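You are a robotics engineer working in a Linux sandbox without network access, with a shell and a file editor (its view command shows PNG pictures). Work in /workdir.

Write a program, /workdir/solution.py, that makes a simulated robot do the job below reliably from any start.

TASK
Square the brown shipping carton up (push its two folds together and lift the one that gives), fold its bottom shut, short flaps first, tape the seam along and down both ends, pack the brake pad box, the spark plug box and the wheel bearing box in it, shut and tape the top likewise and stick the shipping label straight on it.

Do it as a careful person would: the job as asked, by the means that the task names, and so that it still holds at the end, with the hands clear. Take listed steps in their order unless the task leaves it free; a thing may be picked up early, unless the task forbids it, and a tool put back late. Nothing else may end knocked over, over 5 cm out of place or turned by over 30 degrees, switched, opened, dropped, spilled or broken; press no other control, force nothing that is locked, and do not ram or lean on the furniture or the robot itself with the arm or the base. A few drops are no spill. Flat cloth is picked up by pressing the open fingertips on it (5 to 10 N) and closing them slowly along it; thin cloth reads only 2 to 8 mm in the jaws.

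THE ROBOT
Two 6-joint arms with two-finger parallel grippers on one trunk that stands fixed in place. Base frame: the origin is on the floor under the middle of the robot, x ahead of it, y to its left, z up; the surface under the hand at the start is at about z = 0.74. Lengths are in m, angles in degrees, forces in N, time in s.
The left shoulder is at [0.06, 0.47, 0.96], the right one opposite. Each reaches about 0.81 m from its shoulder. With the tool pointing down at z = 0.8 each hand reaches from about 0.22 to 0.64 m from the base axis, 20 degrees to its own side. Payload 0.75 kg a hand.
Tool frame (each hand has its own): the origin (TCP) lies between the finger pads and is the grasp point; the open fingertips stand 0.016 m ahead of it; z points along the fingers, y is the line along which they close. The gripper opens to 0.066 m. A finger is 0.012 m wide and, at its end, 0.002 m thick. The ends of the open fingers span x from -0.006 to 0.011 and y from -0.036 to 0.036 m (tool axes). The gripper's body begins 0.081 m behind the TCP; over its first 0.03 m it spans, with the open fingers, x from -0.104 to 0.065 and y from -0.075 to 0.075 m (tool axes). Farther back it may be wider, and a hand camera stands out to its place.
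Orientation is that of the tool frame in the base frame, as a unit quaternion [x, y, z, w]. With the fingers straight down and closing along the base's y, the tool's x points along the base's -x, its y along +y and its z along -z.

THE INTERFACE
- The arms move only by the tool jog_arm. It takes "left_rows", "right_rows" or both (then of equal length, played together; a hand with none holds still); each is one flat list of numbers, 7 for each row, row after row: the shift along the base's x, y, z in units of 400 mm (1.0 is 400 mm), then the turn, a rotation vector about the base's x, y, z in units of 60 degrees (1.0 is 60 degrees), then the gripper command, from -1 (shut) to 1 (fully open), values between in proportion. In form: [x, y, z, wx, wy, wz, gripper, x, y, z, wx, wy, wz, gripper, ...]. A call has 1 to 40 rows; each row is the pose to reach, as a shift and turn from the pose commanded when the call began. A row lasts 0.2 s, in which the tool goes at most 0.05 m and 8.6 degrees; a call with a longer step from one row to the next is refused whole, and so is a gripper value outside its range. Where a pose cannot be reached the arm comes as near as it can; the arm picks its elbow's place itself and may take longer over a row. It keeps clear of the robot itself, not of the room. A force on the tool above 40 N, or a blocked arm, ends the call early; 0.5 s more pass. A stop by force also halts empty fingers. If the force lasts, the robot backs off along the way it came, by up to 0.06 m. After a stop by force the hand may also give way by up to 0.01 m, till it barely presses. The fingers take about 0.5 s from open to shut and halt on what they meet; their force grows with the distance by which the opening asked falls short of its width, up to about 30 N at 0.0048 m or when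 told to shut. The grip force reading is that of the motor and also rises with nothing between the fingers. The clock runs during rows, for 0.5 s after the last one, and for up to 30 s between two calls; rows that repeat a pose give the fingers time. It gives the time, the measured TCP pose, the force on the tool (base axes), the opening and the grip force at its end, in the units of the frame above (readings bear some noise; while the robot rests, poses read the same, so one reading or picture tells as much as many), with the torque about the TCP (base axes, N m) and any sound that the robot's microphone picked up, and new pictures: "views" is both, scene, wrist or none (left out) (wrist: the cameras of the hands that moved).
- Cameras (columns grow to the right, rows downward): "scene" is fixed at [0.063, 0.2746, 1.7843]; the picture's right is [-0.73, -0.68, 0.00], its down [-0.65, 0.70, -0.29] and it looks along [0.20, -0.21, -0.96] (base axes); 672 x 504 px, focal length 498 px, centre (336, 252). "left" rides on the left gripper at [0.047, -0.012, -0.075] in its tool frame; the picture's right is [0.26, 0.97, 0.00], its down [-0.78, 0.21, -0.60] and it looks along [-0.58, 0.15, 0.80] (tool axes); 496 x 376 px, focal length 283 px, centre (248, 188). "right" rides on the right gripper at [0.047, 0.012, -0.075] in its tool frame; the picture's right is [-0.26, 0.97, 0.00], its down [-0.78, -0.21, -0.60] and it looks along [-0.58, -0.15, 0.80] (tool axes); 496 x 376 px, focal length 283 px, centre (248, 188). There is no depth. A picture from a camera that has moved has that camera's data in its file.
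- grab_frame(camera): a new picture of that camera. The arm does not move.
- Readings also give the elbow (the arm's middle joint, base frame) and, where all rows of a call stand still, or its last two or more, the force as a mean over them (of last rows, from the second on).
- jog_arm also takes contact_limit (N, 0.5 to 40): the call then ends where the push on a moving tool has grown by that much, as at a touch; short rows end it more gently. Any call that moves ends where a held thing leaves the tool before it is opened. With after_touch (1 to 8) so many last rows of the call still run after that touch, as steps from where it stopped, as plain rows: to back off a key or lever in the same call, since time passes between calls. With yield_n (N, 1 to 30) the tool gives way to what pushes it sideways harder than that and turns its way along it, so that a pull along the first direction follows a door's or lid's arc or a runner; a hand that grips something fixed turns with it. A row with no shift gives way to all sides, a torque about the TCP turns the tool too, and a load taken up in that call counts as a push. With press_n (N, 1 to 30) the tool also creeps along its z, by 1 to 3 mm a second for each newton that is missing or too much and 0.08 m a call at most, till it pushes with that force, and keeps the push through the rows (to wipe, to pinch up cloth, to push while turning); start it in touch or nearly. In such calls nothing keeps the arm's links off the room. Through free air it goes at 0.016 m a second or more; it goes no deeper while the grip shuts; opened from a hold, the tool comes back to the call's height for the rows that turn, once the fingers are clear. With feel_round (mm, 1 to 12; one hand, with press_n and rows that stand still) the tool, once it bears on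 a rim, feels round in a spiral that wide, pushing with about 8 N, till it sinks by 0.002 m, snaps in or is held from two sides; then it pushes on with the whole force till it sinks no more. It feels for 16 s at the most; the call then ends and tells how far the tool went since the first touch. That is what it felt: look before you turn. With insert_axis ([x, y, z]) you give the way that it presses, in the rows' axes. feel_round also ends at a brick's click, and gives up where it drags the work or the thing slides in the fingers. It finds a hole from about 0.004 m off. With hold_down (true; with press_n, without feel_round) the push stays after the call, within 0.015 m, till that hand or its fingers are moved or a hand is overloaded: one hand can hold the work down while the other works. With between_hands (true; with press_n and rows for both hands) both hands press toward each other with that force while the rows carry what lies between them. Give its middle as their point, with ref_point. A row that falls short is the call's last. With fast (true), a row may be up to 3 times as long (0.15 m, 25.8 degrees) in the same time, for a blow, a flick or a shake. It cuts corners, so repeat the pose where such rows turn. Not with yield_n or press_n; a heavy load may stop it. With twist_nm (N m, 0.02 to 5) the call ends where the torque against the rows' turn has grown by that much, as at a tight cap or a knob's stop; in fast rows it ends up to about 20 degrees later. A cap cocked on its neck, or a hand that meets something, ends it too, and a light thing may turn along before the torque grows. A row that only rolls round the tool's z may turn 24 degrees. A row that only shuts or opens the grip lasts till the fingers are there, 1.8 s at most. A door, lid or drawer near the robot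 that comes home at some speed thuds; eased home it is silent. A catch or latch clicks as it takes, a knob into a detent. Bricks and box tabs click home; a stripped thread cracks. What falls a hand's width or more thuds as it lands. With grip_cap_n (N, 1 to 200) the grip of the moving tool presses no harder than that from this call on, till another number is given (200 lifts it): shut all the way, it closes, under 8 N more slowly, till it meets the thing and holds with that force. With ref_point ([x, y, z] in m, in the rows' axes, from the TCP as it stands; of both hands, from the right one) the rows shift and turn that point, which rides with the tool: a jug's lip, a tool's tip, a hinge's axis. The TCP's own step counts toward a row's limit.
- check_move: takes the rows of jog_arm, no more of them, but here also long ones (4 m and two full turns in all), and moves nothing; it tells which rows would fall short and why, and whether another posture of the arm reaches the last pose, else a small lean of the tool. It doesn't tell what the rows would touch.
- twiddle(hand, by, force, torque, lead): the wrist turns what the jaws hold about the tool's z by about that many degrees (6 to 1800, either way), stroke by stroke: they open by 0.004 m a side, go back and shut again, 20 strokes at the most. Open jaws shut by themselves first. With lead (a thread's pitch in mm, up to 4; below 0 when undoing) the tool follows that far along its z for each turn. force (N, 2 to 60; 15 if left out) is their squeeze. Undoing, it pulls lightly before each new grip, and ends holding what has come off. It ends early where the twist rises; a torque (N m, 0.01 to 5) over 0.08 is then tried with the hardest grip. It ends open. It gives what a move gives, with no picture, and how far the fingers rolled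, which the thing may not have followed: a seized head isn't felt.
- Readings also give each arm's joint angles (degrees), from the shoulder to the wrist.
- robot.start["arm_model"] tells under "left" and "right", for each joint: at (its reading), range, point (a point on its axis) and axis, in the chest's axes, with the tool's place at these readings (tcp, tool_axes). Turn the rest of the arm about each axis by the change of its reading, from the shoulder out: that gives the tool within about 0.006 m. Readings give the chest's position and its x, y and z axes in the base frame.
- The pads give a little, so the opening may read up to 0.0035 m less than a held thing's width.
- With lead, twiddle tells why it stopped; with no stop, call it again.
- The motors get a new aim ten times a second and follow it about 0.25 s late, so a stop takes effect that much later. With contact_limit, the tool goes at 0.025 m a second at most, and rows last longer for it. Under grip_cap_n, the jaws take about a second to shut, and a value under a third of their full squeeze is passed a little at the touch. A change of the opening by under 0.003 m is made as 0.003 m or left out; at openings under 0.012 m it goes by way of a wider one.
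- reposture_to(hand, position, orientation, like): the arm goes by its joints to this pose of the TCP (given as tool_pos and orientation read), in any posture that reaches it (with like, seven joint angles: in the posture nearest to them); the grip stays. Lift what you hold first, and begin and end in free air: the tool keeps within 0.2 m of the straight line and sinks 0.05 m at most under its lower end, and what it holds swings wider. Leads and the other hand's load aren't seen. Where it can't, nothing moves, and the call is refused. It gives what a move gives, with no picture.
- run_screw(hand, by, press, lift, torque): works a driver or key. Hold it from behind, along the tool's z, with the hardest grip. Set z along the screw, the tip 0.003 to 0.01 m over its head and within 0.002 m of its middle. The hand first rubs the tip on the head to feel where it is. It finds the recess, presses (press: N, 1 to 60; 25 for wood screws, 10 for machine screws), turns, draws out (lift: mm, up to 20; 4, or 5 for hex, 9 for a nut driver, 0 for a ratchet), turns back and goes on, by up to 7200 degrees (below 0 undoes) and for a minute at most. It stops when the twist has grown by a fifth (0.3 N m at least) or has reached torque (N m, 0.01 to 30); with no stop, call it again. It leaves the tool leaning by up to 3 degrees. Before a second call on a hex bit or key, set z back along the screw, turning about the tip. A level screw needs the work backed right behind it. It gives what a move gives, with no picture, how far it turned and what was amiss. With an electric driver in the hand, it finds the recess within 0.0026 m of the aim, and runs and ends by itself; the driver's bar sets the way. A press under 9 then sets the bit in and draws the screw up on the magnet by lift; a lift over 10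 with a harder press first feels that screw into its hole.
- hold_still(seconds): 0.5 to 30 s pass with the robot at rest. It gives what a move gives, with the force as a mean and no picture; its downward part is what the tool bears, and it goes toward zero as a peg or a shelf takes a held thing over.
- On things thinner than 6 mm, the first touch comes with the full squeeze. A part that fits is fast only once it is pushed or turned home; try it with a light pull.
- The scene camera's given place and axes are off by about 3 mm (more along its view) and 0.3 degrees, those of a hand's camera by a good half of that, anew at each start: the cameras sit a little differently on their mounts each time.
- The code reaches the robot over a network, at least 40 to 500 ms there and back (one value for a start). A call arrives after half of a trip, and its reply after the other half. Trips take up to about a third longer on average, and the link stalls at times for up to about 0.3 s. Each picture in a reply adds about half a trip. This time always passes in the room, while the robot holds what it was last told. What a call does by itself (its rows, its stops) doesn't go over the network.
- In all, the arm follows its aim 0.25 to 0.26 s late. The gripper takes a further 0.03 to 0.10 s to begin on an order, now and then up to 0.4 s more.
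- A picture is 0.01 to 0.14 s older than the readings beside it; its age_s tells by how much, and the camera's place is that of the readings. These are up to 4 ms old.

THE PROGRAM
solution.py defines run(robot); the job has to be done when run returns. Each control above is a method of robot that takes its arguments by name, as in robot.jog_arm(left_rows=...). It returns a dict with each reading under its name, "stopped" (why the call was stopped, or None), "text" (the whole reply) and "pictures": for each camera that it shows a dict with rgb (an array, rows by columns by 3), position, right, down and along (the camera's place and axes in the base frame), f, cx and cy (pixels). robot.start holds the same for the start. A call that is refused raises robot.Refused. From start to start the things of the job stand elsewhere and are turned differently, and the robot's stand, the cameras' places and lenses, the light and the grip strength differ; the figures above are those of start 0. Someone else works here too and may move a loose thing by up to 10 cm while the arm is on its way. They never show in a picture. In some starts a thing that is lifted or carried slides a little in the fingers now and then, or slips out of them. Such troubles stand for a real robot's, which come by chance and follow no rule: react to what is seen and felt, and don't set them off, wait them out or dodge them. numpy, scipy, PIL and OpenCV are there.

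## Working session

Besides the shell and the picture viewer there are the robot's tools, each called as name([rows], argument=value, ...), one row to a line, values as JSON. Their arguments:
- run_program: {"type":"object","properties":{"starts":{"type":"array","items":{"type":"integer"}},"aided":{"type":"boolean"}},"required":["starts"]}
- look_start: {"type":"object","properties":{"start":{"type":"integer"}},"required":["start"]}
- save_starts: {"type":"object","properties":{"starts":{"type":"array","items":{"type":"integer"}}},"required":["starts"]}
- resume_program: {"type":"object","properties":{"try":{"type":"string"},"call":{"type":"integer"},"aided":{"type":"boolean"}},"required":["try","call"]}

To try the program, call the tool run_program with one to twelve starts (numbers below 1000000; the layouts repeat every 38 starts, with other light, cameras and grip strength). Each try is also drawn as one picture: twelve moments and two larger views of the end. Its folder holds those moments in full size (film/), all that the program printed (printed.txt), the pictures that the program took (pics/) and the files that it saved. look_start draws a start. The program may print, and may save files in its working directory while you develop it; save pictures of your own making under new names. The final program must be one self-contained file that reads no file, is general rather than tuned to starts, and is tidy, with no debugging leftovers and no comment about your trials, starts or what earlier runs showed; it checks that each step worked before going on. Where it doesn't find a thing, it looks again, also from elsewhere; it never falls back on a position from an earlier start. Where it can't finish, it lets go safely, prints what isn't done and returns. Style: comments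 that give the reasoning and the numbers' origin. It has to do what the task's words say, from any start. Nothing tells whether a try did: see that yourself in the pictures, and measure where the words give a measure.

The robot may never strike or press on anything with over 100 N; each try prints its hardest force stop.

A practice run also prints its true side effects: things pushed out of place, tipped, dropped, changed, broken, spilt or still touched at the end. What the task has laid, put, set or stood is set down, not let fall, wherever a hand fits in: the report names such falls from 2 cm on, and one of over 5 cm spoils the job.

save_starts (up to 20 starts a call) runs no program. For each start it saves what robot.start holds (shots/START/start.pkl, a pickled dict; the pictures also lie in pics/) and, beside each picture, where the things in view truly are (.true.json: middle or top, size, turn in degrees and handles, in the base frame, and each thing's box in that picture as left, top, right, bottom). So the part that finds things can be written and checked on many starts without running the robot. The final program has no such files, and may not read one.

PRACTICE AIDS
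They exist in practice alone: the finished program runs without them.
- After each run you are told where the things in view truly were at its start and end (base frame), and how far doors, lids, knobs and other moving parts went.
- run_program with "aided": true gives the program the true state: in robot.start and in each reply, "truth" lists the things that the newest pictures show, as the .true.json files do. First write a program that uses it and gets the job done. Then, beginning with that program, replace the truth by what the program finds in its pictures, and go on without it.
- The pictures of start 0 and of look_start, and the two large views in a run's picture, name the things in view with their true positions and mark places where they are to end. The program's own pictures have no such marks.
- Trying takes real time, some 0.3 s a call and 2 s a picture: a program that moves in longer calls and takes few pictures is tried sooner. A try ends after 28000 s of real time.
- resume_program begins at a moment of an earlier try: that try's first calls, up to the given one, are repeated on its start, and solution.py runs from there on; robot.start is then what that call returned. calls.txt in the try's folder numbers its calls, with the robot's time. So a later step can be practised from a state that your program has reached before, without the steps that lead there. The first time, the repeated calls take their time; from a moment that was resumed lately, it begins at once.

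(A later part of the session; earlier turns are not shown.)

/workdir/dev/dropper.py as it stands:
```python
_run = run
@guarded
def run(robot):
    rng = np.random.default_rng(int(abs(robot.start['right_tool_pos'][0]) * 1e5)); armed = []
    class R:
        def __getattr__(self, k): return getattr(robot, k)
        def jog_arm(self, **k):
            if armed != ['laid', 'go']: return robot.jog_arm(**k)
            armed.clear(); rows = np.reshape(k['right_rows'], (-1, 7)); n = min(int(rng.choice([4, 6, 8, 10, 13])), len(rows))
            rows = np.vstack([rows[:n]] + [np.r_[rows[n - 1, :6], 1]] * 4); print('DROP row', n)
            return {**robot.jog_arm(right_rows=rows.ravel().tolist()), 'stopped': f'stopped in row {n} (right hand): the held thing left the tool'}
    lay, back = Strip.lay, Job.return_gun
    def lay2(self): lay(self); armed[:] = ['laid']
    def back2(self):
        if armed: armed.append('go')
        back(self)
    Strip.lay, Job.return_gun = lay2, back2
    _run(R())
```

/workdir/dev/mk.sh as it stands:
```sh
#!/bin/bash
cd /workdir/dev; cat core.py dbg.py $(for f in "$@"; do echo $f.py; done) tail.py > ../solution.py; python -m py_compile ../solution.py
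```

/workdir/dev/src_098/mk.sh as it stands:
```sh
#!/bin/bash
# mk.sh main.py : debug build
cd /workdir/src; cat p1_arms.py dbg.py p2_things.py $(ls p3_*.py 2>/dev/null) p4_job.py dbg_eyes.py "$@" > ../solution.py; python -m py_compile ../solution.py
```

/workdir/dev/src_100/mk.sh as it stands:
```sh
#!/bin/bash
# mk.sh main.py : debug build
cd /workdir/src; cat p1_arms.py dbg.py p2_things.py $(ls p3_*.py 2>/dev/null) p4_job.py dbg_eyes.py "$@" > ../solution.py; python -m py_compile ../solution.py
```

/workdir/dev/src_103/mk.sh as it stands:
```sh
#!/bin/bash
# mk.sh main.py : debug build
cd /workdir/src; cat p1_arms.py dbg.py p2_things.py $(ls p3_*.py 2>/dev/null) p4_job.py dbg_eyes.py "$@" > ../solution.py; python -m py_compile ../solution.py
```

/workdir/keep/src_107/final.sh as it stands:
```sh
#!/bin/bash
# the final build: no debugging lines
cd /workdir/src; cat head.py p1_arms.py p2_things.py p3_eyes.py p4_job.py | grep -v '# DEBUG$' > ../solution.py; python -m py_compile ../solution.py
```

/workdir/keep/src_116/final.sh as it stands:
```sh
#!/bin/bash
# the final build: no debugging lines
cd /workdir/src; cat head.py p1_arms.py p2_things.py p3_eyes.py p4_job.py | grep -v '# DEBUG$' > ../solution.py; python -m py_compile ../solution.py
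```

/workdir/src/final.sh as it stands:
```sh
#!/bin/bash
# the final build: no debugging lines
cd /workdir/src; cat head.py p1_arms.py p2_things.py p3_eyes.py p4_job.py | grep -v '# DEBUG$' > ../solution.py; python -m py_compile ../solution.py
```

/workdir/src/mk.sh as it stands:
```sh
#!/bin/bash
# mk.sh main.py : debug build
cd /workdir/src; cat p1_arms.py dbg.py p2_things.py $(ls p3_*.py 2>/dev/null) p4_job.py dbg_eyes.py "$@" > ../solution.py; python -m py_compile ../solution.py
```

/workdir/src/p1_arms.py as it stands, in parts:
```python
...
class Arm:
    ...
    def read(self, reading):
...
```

View /tmp/m.png

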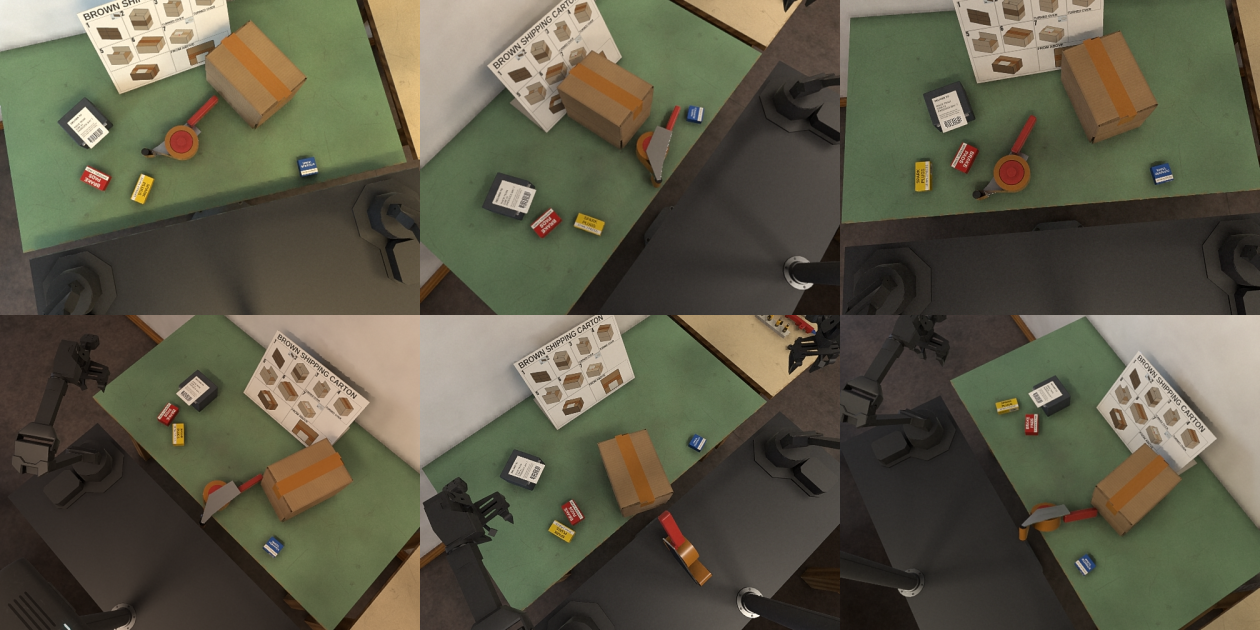

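```bash
cd /workdir && python - <<'E'
import re, glob
for d in sorted(sum((glob.glob(f'runs/{r}_start*') for r in (101, 103, 104, 105, 106, 108)), [])):
    L = open(d + '/printed.txt').read().splitlines()
    for i, l in enumerate(L):
        if l.startswith('Trying') and 'left the tool' in l:
            t = float(next(x for x in L[i::-1] if x.startswith('REMARK')).split()[1])
            C = [(float(c.split()[1]), c.split()[3]) for c in open(d + '/calls.txt') if c[0].isdigit()]
            k = min(range(len(C)), key=lambda j: abs(C[j][0] - t))
            pos = re.findall(r'at (\[[^\]]*\])', L[i + 1])
            print(d[5:], l[10:32], 'call lengths', [round(C[j][0] - C[j - 1][0], 1) for j in range(k - 4, k + 1)], pos[-1 if 'right' in l else 0] if pos and 'trouble' in L[i + 1] else '')
E
```

```text
101_start1 tape the top: stopped  call lengths [1.1, 2.1, 2.2, 2.5, 2.4] [ 0.548 -0.387  0.974]
103_start1 tape the top: stopped  call lengths [1.2, 1.1, 2.0, 2.0, 2.7] [ 0.385 -0.405  0.811]
103_start10 tape the top: stopped  call lengths [0.8, 1.6, 1.7, 1.8, 2.1] [ 0.55  -0.38   1.009]
103_start11 let go: stopped in row call lengths [0.9, 7.2, 1.0, 2.7, 2.0] 
104_start1  stopped in row 4 (rig call lengths [3.4, 1.2, 9.0, 6.0, 2.4] 
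104_start7  stopped in row 6 (rig call lengths [1.7, 1.2, 1.1, 1.9, 2.7] 
105_start27 pack the wheel bearing call lengths [1.8, 1.0, 1.6, 3.0, 2.2] [ 0.268 -0.346  0.858]
106_start20 let go: stopped in row call lengths [1.1, 9.3, 8.9, 4.7, 3.4] 
106_start29 pack the spark plug bo call lengths [0.8, 0.8, 0.7, 3.0, 2.4] [0.4   0.439 0.882]
106_start34 let go: stopped in row call lengths [0.8, 9.0, 8.6, 4.2, 3.7] 
108_start1 pack the brake pad box call lengths [1.2, 3.0, 1.2, 3.2, 2.6] [0.319 0.354 0.888]
108_start1026 pack the spark plug bo call lengths [2.4, 0.8, 0.8, 2.6, 2.4] [0.273 0.301 0.889]
```

```bash
cd /workdir && sed -i "s/if armed != \['laid', 'go'\]: return/if armed != ['laid', 'go'] or k.get('right_rows', [0] * 7)[-5] > -0.35: return/" dev/dropper.py && grep -n "armed !=" dev/dropper.py && src/mk.sh /workdir/dev/dropper.py
```

```text
8:            if armed != ['laid', 'go'] or k.get('right_rows', [0] * 7)[-5] > -0.35: return robot.jog_arm(**k)
```

run_program(starts=[28,30,31,33,35,37], aided=true)

```text
start 28: the program ran to its end; ended at 1619 s after 752 calls; force stops 0; side effects: none; picture: runs/119_start28/film.png
truly, at the start (base frame, m): brown shipping carton middle [0.46, 0.05, 0.742], turned -101.0 degrees; brake pad box middle [0.38, 0.39, 0.755], turned 51.0 degrees; brown shipping carton inside top [0.416, 0.059, 0.828], turned -101.0 degrees; spark plug box middle [0.311, 0.248, 0.752], turned 145.0 degrees; wheel bearing box middle [0.259, -0.297, 0.752], turned -91.0 degrees; shipping label middle [0.536, 0.366, 0.815], turned -59.0 degrees; brown shipping carton back bottom flap middle [0.334, -0.098, 0.752], turned to 0.0 degrees (shut 90.0, open 0.0); brown shipping carton back wall middle [0.426, -0.116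, 0.752], turned to 178.0 degrees (shut 90.0, open 0.0); brown shipping carton front bottom flap middle [0.368, 0.069, 0.742], turned to 0.0 degrees (shut 90.0, open 0.0); brown shipping carton left bottom flap middle [0.378, 0.103, 0.749], turned to 0.0 degrees (shut 90.0, open 0.0); label feeder middle [0.558, 0.38, 0.777], turned -59.0 degrees; brown shipping carton left wall middle [0.466, 0.085, 0.749], turned to 2.0 degrees (shut 90.0, open 0.0); brown shipping carton back top flap middle [0.518, -0.134, 0.752], turned to 0.0 degrees (shut 90.0, open 0.0); brown shipping carton front top flap middle [0.552, 0.032, 0.742], turned to 0.0 degrees (shut 90.0, open 0.0); brown shipping carton left top flap middle [0.555, 0.067, 0.749], turned to 0.0 degrees (shut 90.0, open 0.0); red tape gun middle [0.463, -0.338, 0.769], turned 0.0 degrees
truly, at the end (base frame, m): brown shipping carton middle [0.331, -0.092, 0.792], turned 158.0 degrees; shipping label middle [0.371, 0.031, 0.845], turned -114.0 degrees
truly, parts that move: brown shipping carton back bottom flap turns from 90 (shut) to 0 (open) degrees: 0 at the start, -3.3 to 90.4 on the way, 90 at the end; brown shipping carton back wall turns from 90 (shut) to 0 (open) degrees: 178 at the start, 45 to 178 on the way, 92.2 at the end; brown shipping carton front bottom flap turns from 90 (shut) to 0 (open) degrees: 0 at the start, -5.2 to 90.4 on the way, 90 at the end; brown shipping carton left bottom flap turns from 90 (shut) to 0 (open) degrees: 0 at the start, 0 to 153.7 on the way, 89.8 at the end; brown shipping carton left wall turns from 90 (shut) to 0 (open) degrees: 2 at the start, 2 to 135 on the way, 87.8 at the end; brown shipping carton back top flap turns from 90 (shut) to 0 (open) degrees: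 0 at the start, -1 to 90.4 on the way, 90.3 at the end; brown shipping carton front top flap turns from 90 (shut) to 0 (open) degrees: 0 at the start, -5.4 to 90.5 on the way, 90.3 at the end; brown shipping carton left top flap turns from 90 (shut) to 0 (open) degrees: 0 at the start, 0 to 154.6 on the way, 94.4 at the end

start 30: the program ran to its end; ended at 1546 s after 712 calls; force stops 0; side effects: none; picture: runs/119_start30/film.png
truly, at the start (base frame, m): brake pad box middle [0.472, 0.331, 0.755], turned 81.0 degrees; brown shipping carton inside top [0.418, 0.046, 0.828], turned -102.0 degrees; spark plug box middle [0.361, 0.251, 0.752], turned -162.0 degrees; wheel bearing box middle [0.308, -0.284, 0.752], turned -65.0 degrees; shipping label middle [0.59, 0.329, 0.815], turned -69.0 degrees; brown shipping carton back bottom flap middle [0.335, -0.11, 0.752], turned to 0.0 degrees (shut 90.0, open 0.0); brown shipping carton back wall middle [0.427, -0.129, 0.752], turned to 178.0 degrees (shut 90.0, open 0.0); brown shipping carton front bottom flap middle [0.37, 0.056, 0.742], turned to 0.0 degrees (shut 90.0, open 0.0); brown shipping carton left bottom flap middle [0.381, 0.09, 0.749], turned to 0.0 degrees (shut 90.0, open 0.0); brown shipping carton left wall middle [0.469, 0.072, 0.749], turned to 2.0 degrees (shut 90.0, open 0.0); brown shipping carton back top flap middle [0.519, -0.148, 0.752], turned to 0.0 degrees (shut 90.0, open 0.0); brown shipping carton front top flap middle [0.554, 0.018, 0.742], turned to 0.0 degrees (shut 90.0, open 0.0); brown shipping carton left top flap middle [0.557, 0.053, 0.749], turned to 0.0 degrees (shut 90.0, open 0.0); label feeder middle [0.614, 0.339, 0.777], turned -69.0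 degrees; red tape gun middle [0.479, -0.34, 0.769], turned 13.0 degrees; leaflet middle [0.773, -0.117, 0.873], turned -94.0 degrees
truly, at the end (base frame, m): brown shipping carton middle [0.339, -0.092, 0.792], turned 161.0 degrees; shipping label middle [0.376, 0.031, 0.845], turned -109.0 degrees
truly, parts that move: brown shipping carton back bottom flap turns from 90 (shut) to 0 (open) degrees: 0 at the start, -1.5 to 90.4 on the way, 90 at the end; brown shipping carton back wall turns from 90 (shut) to 0 (open) degrees: 178 at the start, 45 to 178 on the way, 92.2 at the end; brown shipping carton front bottom flap turns from 90 (shut) to 0 (open) degrees: 0 at the start, -2 to 90.4 on the way, 90 at the end; brown shipping carton left bottom flap turns from 90 (shut) to 0 (open) degrees: 0 at the start, 0 to 153.8 on the way, 89.7 at the end; brown shipping carton left wall turns from 90 (shut) to 0 (open) degrees: 2 at the start, 2 to 135 on the way, 87.8 at the end; brown shipping carton back top flap turns from 90 (shut) to 0 (open) degrees: 0 at the start, -1.3 to 90.4 on the way, 90.3 at the end; brown shipping carton front top flap turns from 90 (shut) to 0 (open) degrees: 0 at the start, -2.2 to 90.4 on the way, 90.3 at the end; brown shipping carton left top flap turns from 90 (shut) to 0 (open) degrees: 0 at the start, 0 to 153.9 on the way, 93.9 at the end

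start 31: the program ran to its end; ended at 1480 s after 701 calls; force stops 0; side effects: none; picture: runs/119_start31/film.png
truly, at the start (base frame, m): brown shipping carton middle [0.449, 0.052, 0.742], turned -109.0 degrees; brake pad box middle [0.396, 0.29, 0.755], turned 151.0 degrees; brown shipping carton inside top [0.406, 0.067, 0.828], turned -109.0 degrees; spark plug box middle [0.37, 0.416, 0.752], turned 0.0 degrees; wheel bearing box middle [0.32, -0.315, 0.752], turned -79.0 degrees; shipping label middle [0.551, 0.316, 0.815], turned -73.0 degrees; brown shipping carton back bottom flap middle [0.304, -0.077, 0.752], turned to 0.0 degrees (shut 90.0, open 0.0); brown shipping carton back wall middle [0.392, -0.108, 0.752], turned to 178.0 degrees (shut 90.0, open 0.0); brown shipping carton front bottom flap middle [0.36, 0.083, 0.742], turned to 0.0 degrees (shut 90.0, open 0.0); brown shipping carton left bottom flap middle [0.375, 0.115, 0.749], turned to 0.0 degrees (shut 90.0, open 0.0); brown shipping carton left wall middle [0.46, 0.085, 0.749], turned to 2.0 degrees (shut 90.0, open 0.0); brown shipping carton back top flap middle [0.481, -0.139, 0.752], turned to 0.0 degrees (shut 90.0, open 0.0); label feeder middle [0.576, 0.323, 0.777], turned -73.0 degrees; brown shipping carton front top flap middle [0.537, 0.021, 0.742], turned to 0.0 degrees (shut 90.0, open 0.0); brown shipping carton left top flap middle [0.545, 0.056, 0.749], turned to 0.0 degrees (shut 90.0, open 0.0); red tape gun middle [0.506, -0.298, 0.769], turned 1.0 degrees
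truly, at the end (base frame, m): brown shipping carton middle [0.327, -0.102, 0.792], turned 160.0 degrees; shipping label middle [0.36, 0.018, 0.845], turned -110.0 degrees
truly, parts that move: brown shipping carton back bottom flap turns from 90 (shut) to 0 (open) degrees: 0 at the start, -3.5 to 90.4 on the way, 90 at the end; brown shipping carton back wall turns from 90 (shut) to 0 (open) degrees: 178 at the start, 45 to 178 on the way, 92.3 at the end; brown shipping carton front bottom flap turns from 90 (shut) to 0 (open) degrees: 0 at the start, -5.7 to 90.4 on the way, 90 at the end; brown shipping carton left bottom flap turns from 90 (shut) to 0 (open) degrees: 0 at the start, 0 to 154 on the way, 89.7 at the end; brown shipping carton left wall turns from 90 (shut) to 0 (open) degrees: 2 at the start, 2 to 135 on the way, 87.7 at the end; brown shipping carton back top flap turns from 90 (shut) to 0 (open) degrees: 0 at the start, -1.4 to 90.4 on the way, 90.3 at the end; brown shipping carton front top flap turns from 90 (shut) to 0 (open) degrees: 0 at the start, -5 to 90.4 on the way, 90.3 at the end; brown shipping carton left top flap turns from 90 (shut) to 0 (open) degrees: 0 at the start, 0 to 153.5 on the way, 93.6 at the end

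start 33: the program ran to its end; ended at 1552 s after 715 calls; force stops 0; side effects: none; picture: runs/119_start33/film.png
truly, at the start (base frame, m): brown shipping carton middle [0.458, 0.205, 0.742], turned -90.0 degrees; brake pad box middle [0.416, 0.474, 0.755], turned -166.0 degrees; brown shipping carton inside top [0.413, 0.205, 0.828], turned -90.0 degrees; spark plug box middle [0.385, 0.379, 0.752], turned -132.0 degrees; wheel bearing box middle [0.323, -0.19, 0.752], turned -84.0 degrees; shipping label middle [0.543, 0.455, 0.815], turned -90.0 degrees; brown shipping carton back bottom flap middle [0.364, 0.035, 0.752], turned to 0.0 degrees (shut 90.0, open 0.0); brown shipping carton back wall middle [0.458, 0.035, 0.752], turned to 178.0 degrees (shut 90.0, open 0.0); brown shipping carton front bottom flap middle [0.364, 0.205, 0.742], turned to 0.0 degrees (shut 90.0, open 0.0); brown shipping carton left bottom flap middle [0.368, 0.24, 0.749], turned to 0.0 degrees (shut 90.0, open 0.0); brown shipping carton back top flap middle [0.552, 0.035, 0.752], turned to 0.0 degrees (shut 90.0, open 0.0); brown shipping carton left wall middle [0.458, 0.24, 0.749], turned to 2.0 degrees (shut 90.0, open 0.0); red tape gun middle [0.482, -0.231, 0.769], turned 10.0 degrees; brown shipping carton front top flap middle [0.552, 0.205, 0.742], turned to 0.0 degrees (shut 90.0, open 0.0); brown shipping carton left top flap middle [0.548, 0.24, 0.749], turned to 0.0 degrees (shut 90.0, open 0.0); label feeder middle [0.569, 0.455, 0.777], turned -90.0 degrees
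truly, at the end (base frame, m): brown shipping carton middle [0.331, -0.09, 0.792], turned 161.0 degrees; shipping label middle [0.367, 0.035, 0.845], turned -110.0 degrees
truly, parts that move: brown shipping carton back bottom flap turns from 90 (shut) to 0 (open) degrees: 0 at the start, -1.9 to 90.4 on the way, 90 at the end; brown shipping carton back wall turns from 90 (shut) to 0 (open) degrees: 178 at the start, 45 to 178 on the way, 92.3 at the end; brown shipping carton front bottom flap turns from 90 (shut) to 0 (open) degrees: 0 at the start, -1.9 to 90.4 on the way, 90 at the end; brown shipping carton left bottom flap turns from 90 (shut) to 0 (open) degrees: 0 at the start, 0 to 153.3 on the way, 89.8 at the end; brown shipping carton back top flap turns from 90 (shut) to 0 (open) degrees: 0 at the start, -1 to 90.4 on the way, 90.3 at the end; brown shipping carton left wall turns from 90 (shut) to 0 (open) degrees: 2 at the start, 2 to 135 on the way, 87.7 at the end; brown shipping carton front top flap turns from 90 (shut) to 0 (open) degrees: 0 at the start, -3.3 to 90.4 on the way, 90.3 at the end; brown shipping carton left top flap turns from 90 (shut) to 0 (open) degrees: 0 at the start, 0 to 154.8 on the way, 94.5 at the end

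start 35: the program ran to its end; ended at 1818 s after 826 calls; force stops 0; side effects: none; picture: runs/119_start35/film.png
truly, at the start (base frame, m): brake pad box middle [0.393, 0.245, 0.755], turned -7.0 degrees; brown shipping carton inside top [0.325, 0.044, 0.828], turned -90.0 degrees; spark plug box middle [0.374, 0.333, 0.752], turned 21.0 degrees; wheel bearing box middle [0.319, -0.288, 0.752], turned -70.0 degrees; shipping label middle [0.629, 0.292, 0.815], turned -60.0 degrees; brown shipping carton back bottom flap middle [0.274, -0.125, 0.752], turned to 0.0 degrees (shut 90.0, open 0.0); brown shipping carton back wall middle [0.368, -0.126, 0.752], turned to 178.0 degrees (shut 90.0, open 0.0); brown shipping carton front bottom flap middle [0.276, 0.044, 0.742], turned to 0.0 degrees (shut 90.0, open 0.0); brown shipping carton left bottom flap middle [0.28, 0.08, 0.749], turned to 0.0 degrees (shut 90.0, open 0.0); brown shipping carton left wall middle [0.37, 0.079, 0.749], turned to 2.0 degrees (shut 90.0, open 0.0); brown shipping carton back top flap middle [0.462, -0.127, 0.752], turned to 0.0 degrees (shut 90.0, open 0.0); label feeder middle [0.652, 0.305, 0.777], turned -60.0 degrees; brown shipping carton front top flap middle [0.463, 0.043, 0.742], turned to 0.0 degrees (shut 90.0, open 0.0); brown shipping carton left top flap middle [0.46, 0.078, 0.749], turned to 0.0 degrees (shut 90.0, open 0.0)
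truly, at the end (base frame, m): shipping label middle [0.36, 0.028, 0.845], turned -114.0 degrees
truly, parts that move: brown shipping carton back bottom flap turns from 90 (shut) to 0 (open) degrees: 0 at the start, -3.4 to 90.4 on the way, 90 at the end; brown shipping carton back wall turns from 90 (shut) to 0 (open) degrees: 178 at the start, 45 to 178 on the way, 92.1 at the end; brown shipping carton front bottom flap turns from 90 (shut) to 0 (open) degrees: 0 at the start, -5.3 to 90.4 on the way, 90 at the end; brown shipping carton left bottom flap turns from 90 (shut) to 0 (open) degrees: 0 at the start, 0 to 154.3 on the way, 89.7 at the end; brown shipping carton left wall turns from 90 (shut) to 0 (open) degrees: 2 at the start, 2 to 135 on the way, 87.9 at the end; brown shipping carton back top flap turns from 90 (shut) to 0 (open) degrees: 0 at the start, -0.6 to 90.4 on the way, 90.3 at the end; brown shipping carton front top flap turns from 90 (shut) to 0 (open) degrees: 0 at the start, -1.9 to 90.4 on the way, 90.3 at the end; brown shipping carton left top flap turns from 90 (shut) to 0 (open) degrees: 0 at the start, 0 to 154.9 on the way, 94.5 at the end

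start 37: the program ran to its end; ended at 1456 s after 713 calls; force stops 0; side effects: none; picture: runs/119_start37/film.png
truly, at the start (base frame, m): brown shipping carton middle [0.458, 0.155, 0.742], turned -90.0 degrees; brake pad box middle [0.441, 0.342, 0.755], turned 59.0 degrees; brown shipping carton inside top [0.413, 0.155, 0.828], turned -90.0 degrees; spark plug box middle [0.397, 0.471, 0.752], turned -15.0 degrees; wheel bearing box middle [0.323, -0.24, 0.752], turned -84.0 degrees; shipping label middle [0.543, 0.405, 0.815], turned -90.0 degrees; brown shipping carton back bottom flap middle [0.364, -0.015, 0.752], turned to 0.0 degrees (shut 90.0, open 0.0); brown shipping carton back wall middle [0.458, -0.015, 0.752], turned to 178.0 degrees (shut 90.0, open 0.0); brown shipping carton front bottom flap middle [0.364, 0.155, 0.742], turned to 0.0 degrees (shut 90.0, open 0.0); brown shipping carton left bottom flap middle [0.368, 0.19, 0.749], turned to 0.0 degrees (shut 90.0, open 0.0); brown shipping carton left wall middle [0.458, 0.19, 0.749], turned to 2.0 degrees (shut 90.0, open 0.0); brown shipping carton back top flap middle [0.552, -0.015, 0.752], turned to 0.0 degrees (shut 90.0, open 0.0); label feeder middle [0.569, 0.405, 0.777], turned -90.0 degrees; brown shipping carton front top flap middle [0.552, 0.155, 0.742], turned to 0.0 degrees (shut 90.0, open 0.0); brown shipping carton left top flap middle [0.548, 0.19, 0.749], turned to 0.0 degrees (shut 90.0, open 0.0); red tape gun middle [0.482, -0.281, 0.769], turned 10.0 degrees
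truly, at the end (base frame, m): brown shipping carton middle [0.332, -0.089, 0.792], turned 163.0 degrees; shipping label middle [0.368, 0.034, 0.845], turned -108.0 degrees
truly, parts that move: brown shipping carton back bottom flap turns from 90 (shut) to 0 (open) degrees: 0 at the start, -1.5 to 90.5 on the way, 90 at the end; brown shipping carton back wall turns from 90 (shut) to 0 (open) degrees: 178 at the start, 45 to 178 on the way, 92.2 at the end; brown shipping carton front bottom flap turns from 90 (shut) to 0 (open) degrees: 0 at the start, -1.9 to 90.4 on the way, 90 at the end; brown shipping carton left bottom flap turns from 90 (shut) to 0 (open) degrees: 0 at the start, 0 to 153.9 on the way, 89.7 at the end; brown shipping carton left wall turns from 90 (shut) to 0 (open) degrees: 2 at the start, 2 to 135 on the way, 87.7 at the end; brown shipping carton back top flap turns from 90 (shut) to 0 (open) degrees: 0 at the start, -1.5 to 90.4 on the way, 90.3 at the end; brown shipping carton front top flap turns from 90 (shut) to 0 (open) degrees: 0 at the start, -4.1 to 90.4 on the way, 90.3 at the end; brown shipping carton left top flap turns from 90 (shut) to 0 (open) degrees: 0 at the start, 0 to 153.9 on the way, 93.9 at the end
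```

```bash
cd /workdir; for s in 28 30 31 33 35 37; do echo "## $s $(grep -E '^DROP|^Trying|^Not done|Error|^All done|^label' runs/119_start$s/printed.txt | grep -v 'to let go: stopped' | sed 's/Trying to //' | cut -c1-70 | tr '\n' '|') $(sed -n '/===== stick/,$p' runs/119_start$s/printed.txt | grep -m1 ^close)"; done; python - <<'E'
import cv2, numpy as np, glob
ims = []
for s in (28, 30, 31, 33, 35, 37):
    im = cv2.imread(f'runs/119_start{s}/film.png'); ims.append(np.hstack([im[:200, 26:294], im[400:600, 986:1254]]))
cv2.imwrite('/tmp/m.png', np.vstack([np.hstack(ims[i:i + 2]) for i in (0, 2, 4)]))
E
```

```text
## 28 DROP row 8|pack the spark plug box: stopped in row 7 (left hand): the force on th|DROP row 13|label [-5. 44.  0.] -2.0 1.0|All done.| close -4 1 -1 1.3 0.97
## 30 DROP row 8|DROP row 6|label [-2. 43.  0.] -0.4 1.0|All done.| close -1 -2 -0 0.2 0.98
## 31 DROP row 6|DROP row 13|label [-7. 38.  0.] -0.5 1.0|All done.| close -2 5 -2 0.3 0.97
## 33 DROP row 13|DROP row 6|label [-5. 44.  0.] -1.6 1.0|All done.| close -7 -1 5 1.3 0.95
## 35 DROP row 13|tape the top: stopped in row 6 (right hand): the held thing left the t|tape the top: the tape does not take hold.|tape the top: stopped in row 35 (right hand): the held thing left the |DROP row 8|label [ 1. 41.  0.] -2.1 1.0|All done.| close -8 7 6 1.4 0.97
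## 37 DROP row 10|DROP row 13|label [ 3. 41.  0.] -1.1 1.0|All done.| close 2 -4 5 0.3 0.93
```

View /tmp/m.png

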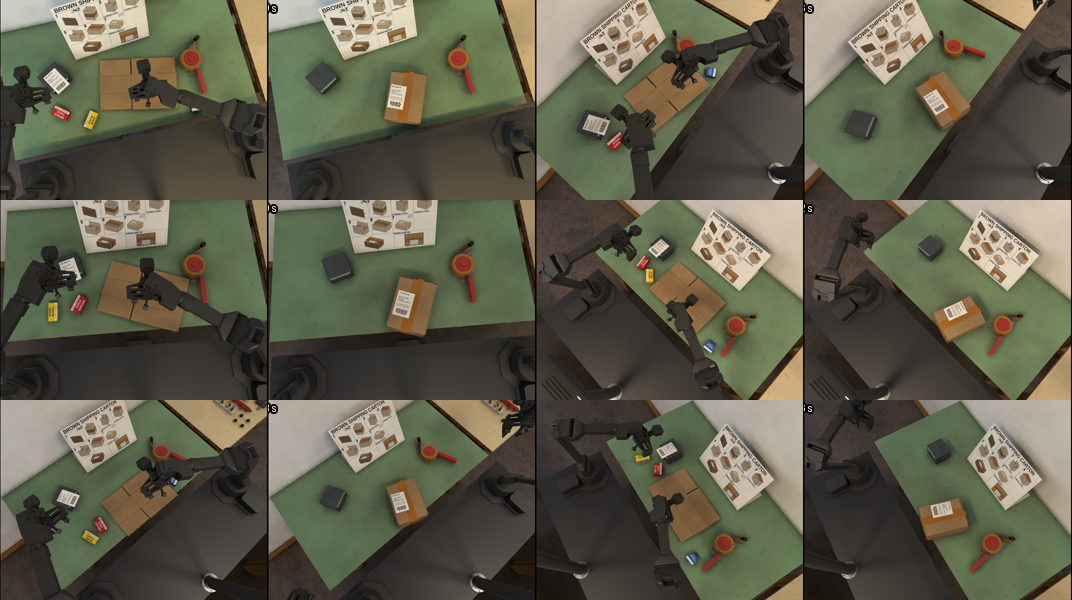

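```bash
cd /workdir && grep -A1 "stopped in row 35" runs/119_start35/printed.txt | tail -1 | grep -o "at \[[^]]*\]" | tail -1; src/final.sh && cp solution.py keep/final_120.py && rm -rf keep/src_120 && cp -r src keep/src_120; grep -c DEBUG solution.py; grep -n -i -E "start [0-9]|\btry [0-9]|trial|earlier run|layout|truth|open\(|pickle" solution.py | head
```

```text
at [ 0.598 -0.111  0.96 ]
0
1184:            self.push_open(carton, corner)
1251:    def push_open(self, carton, corner):
```

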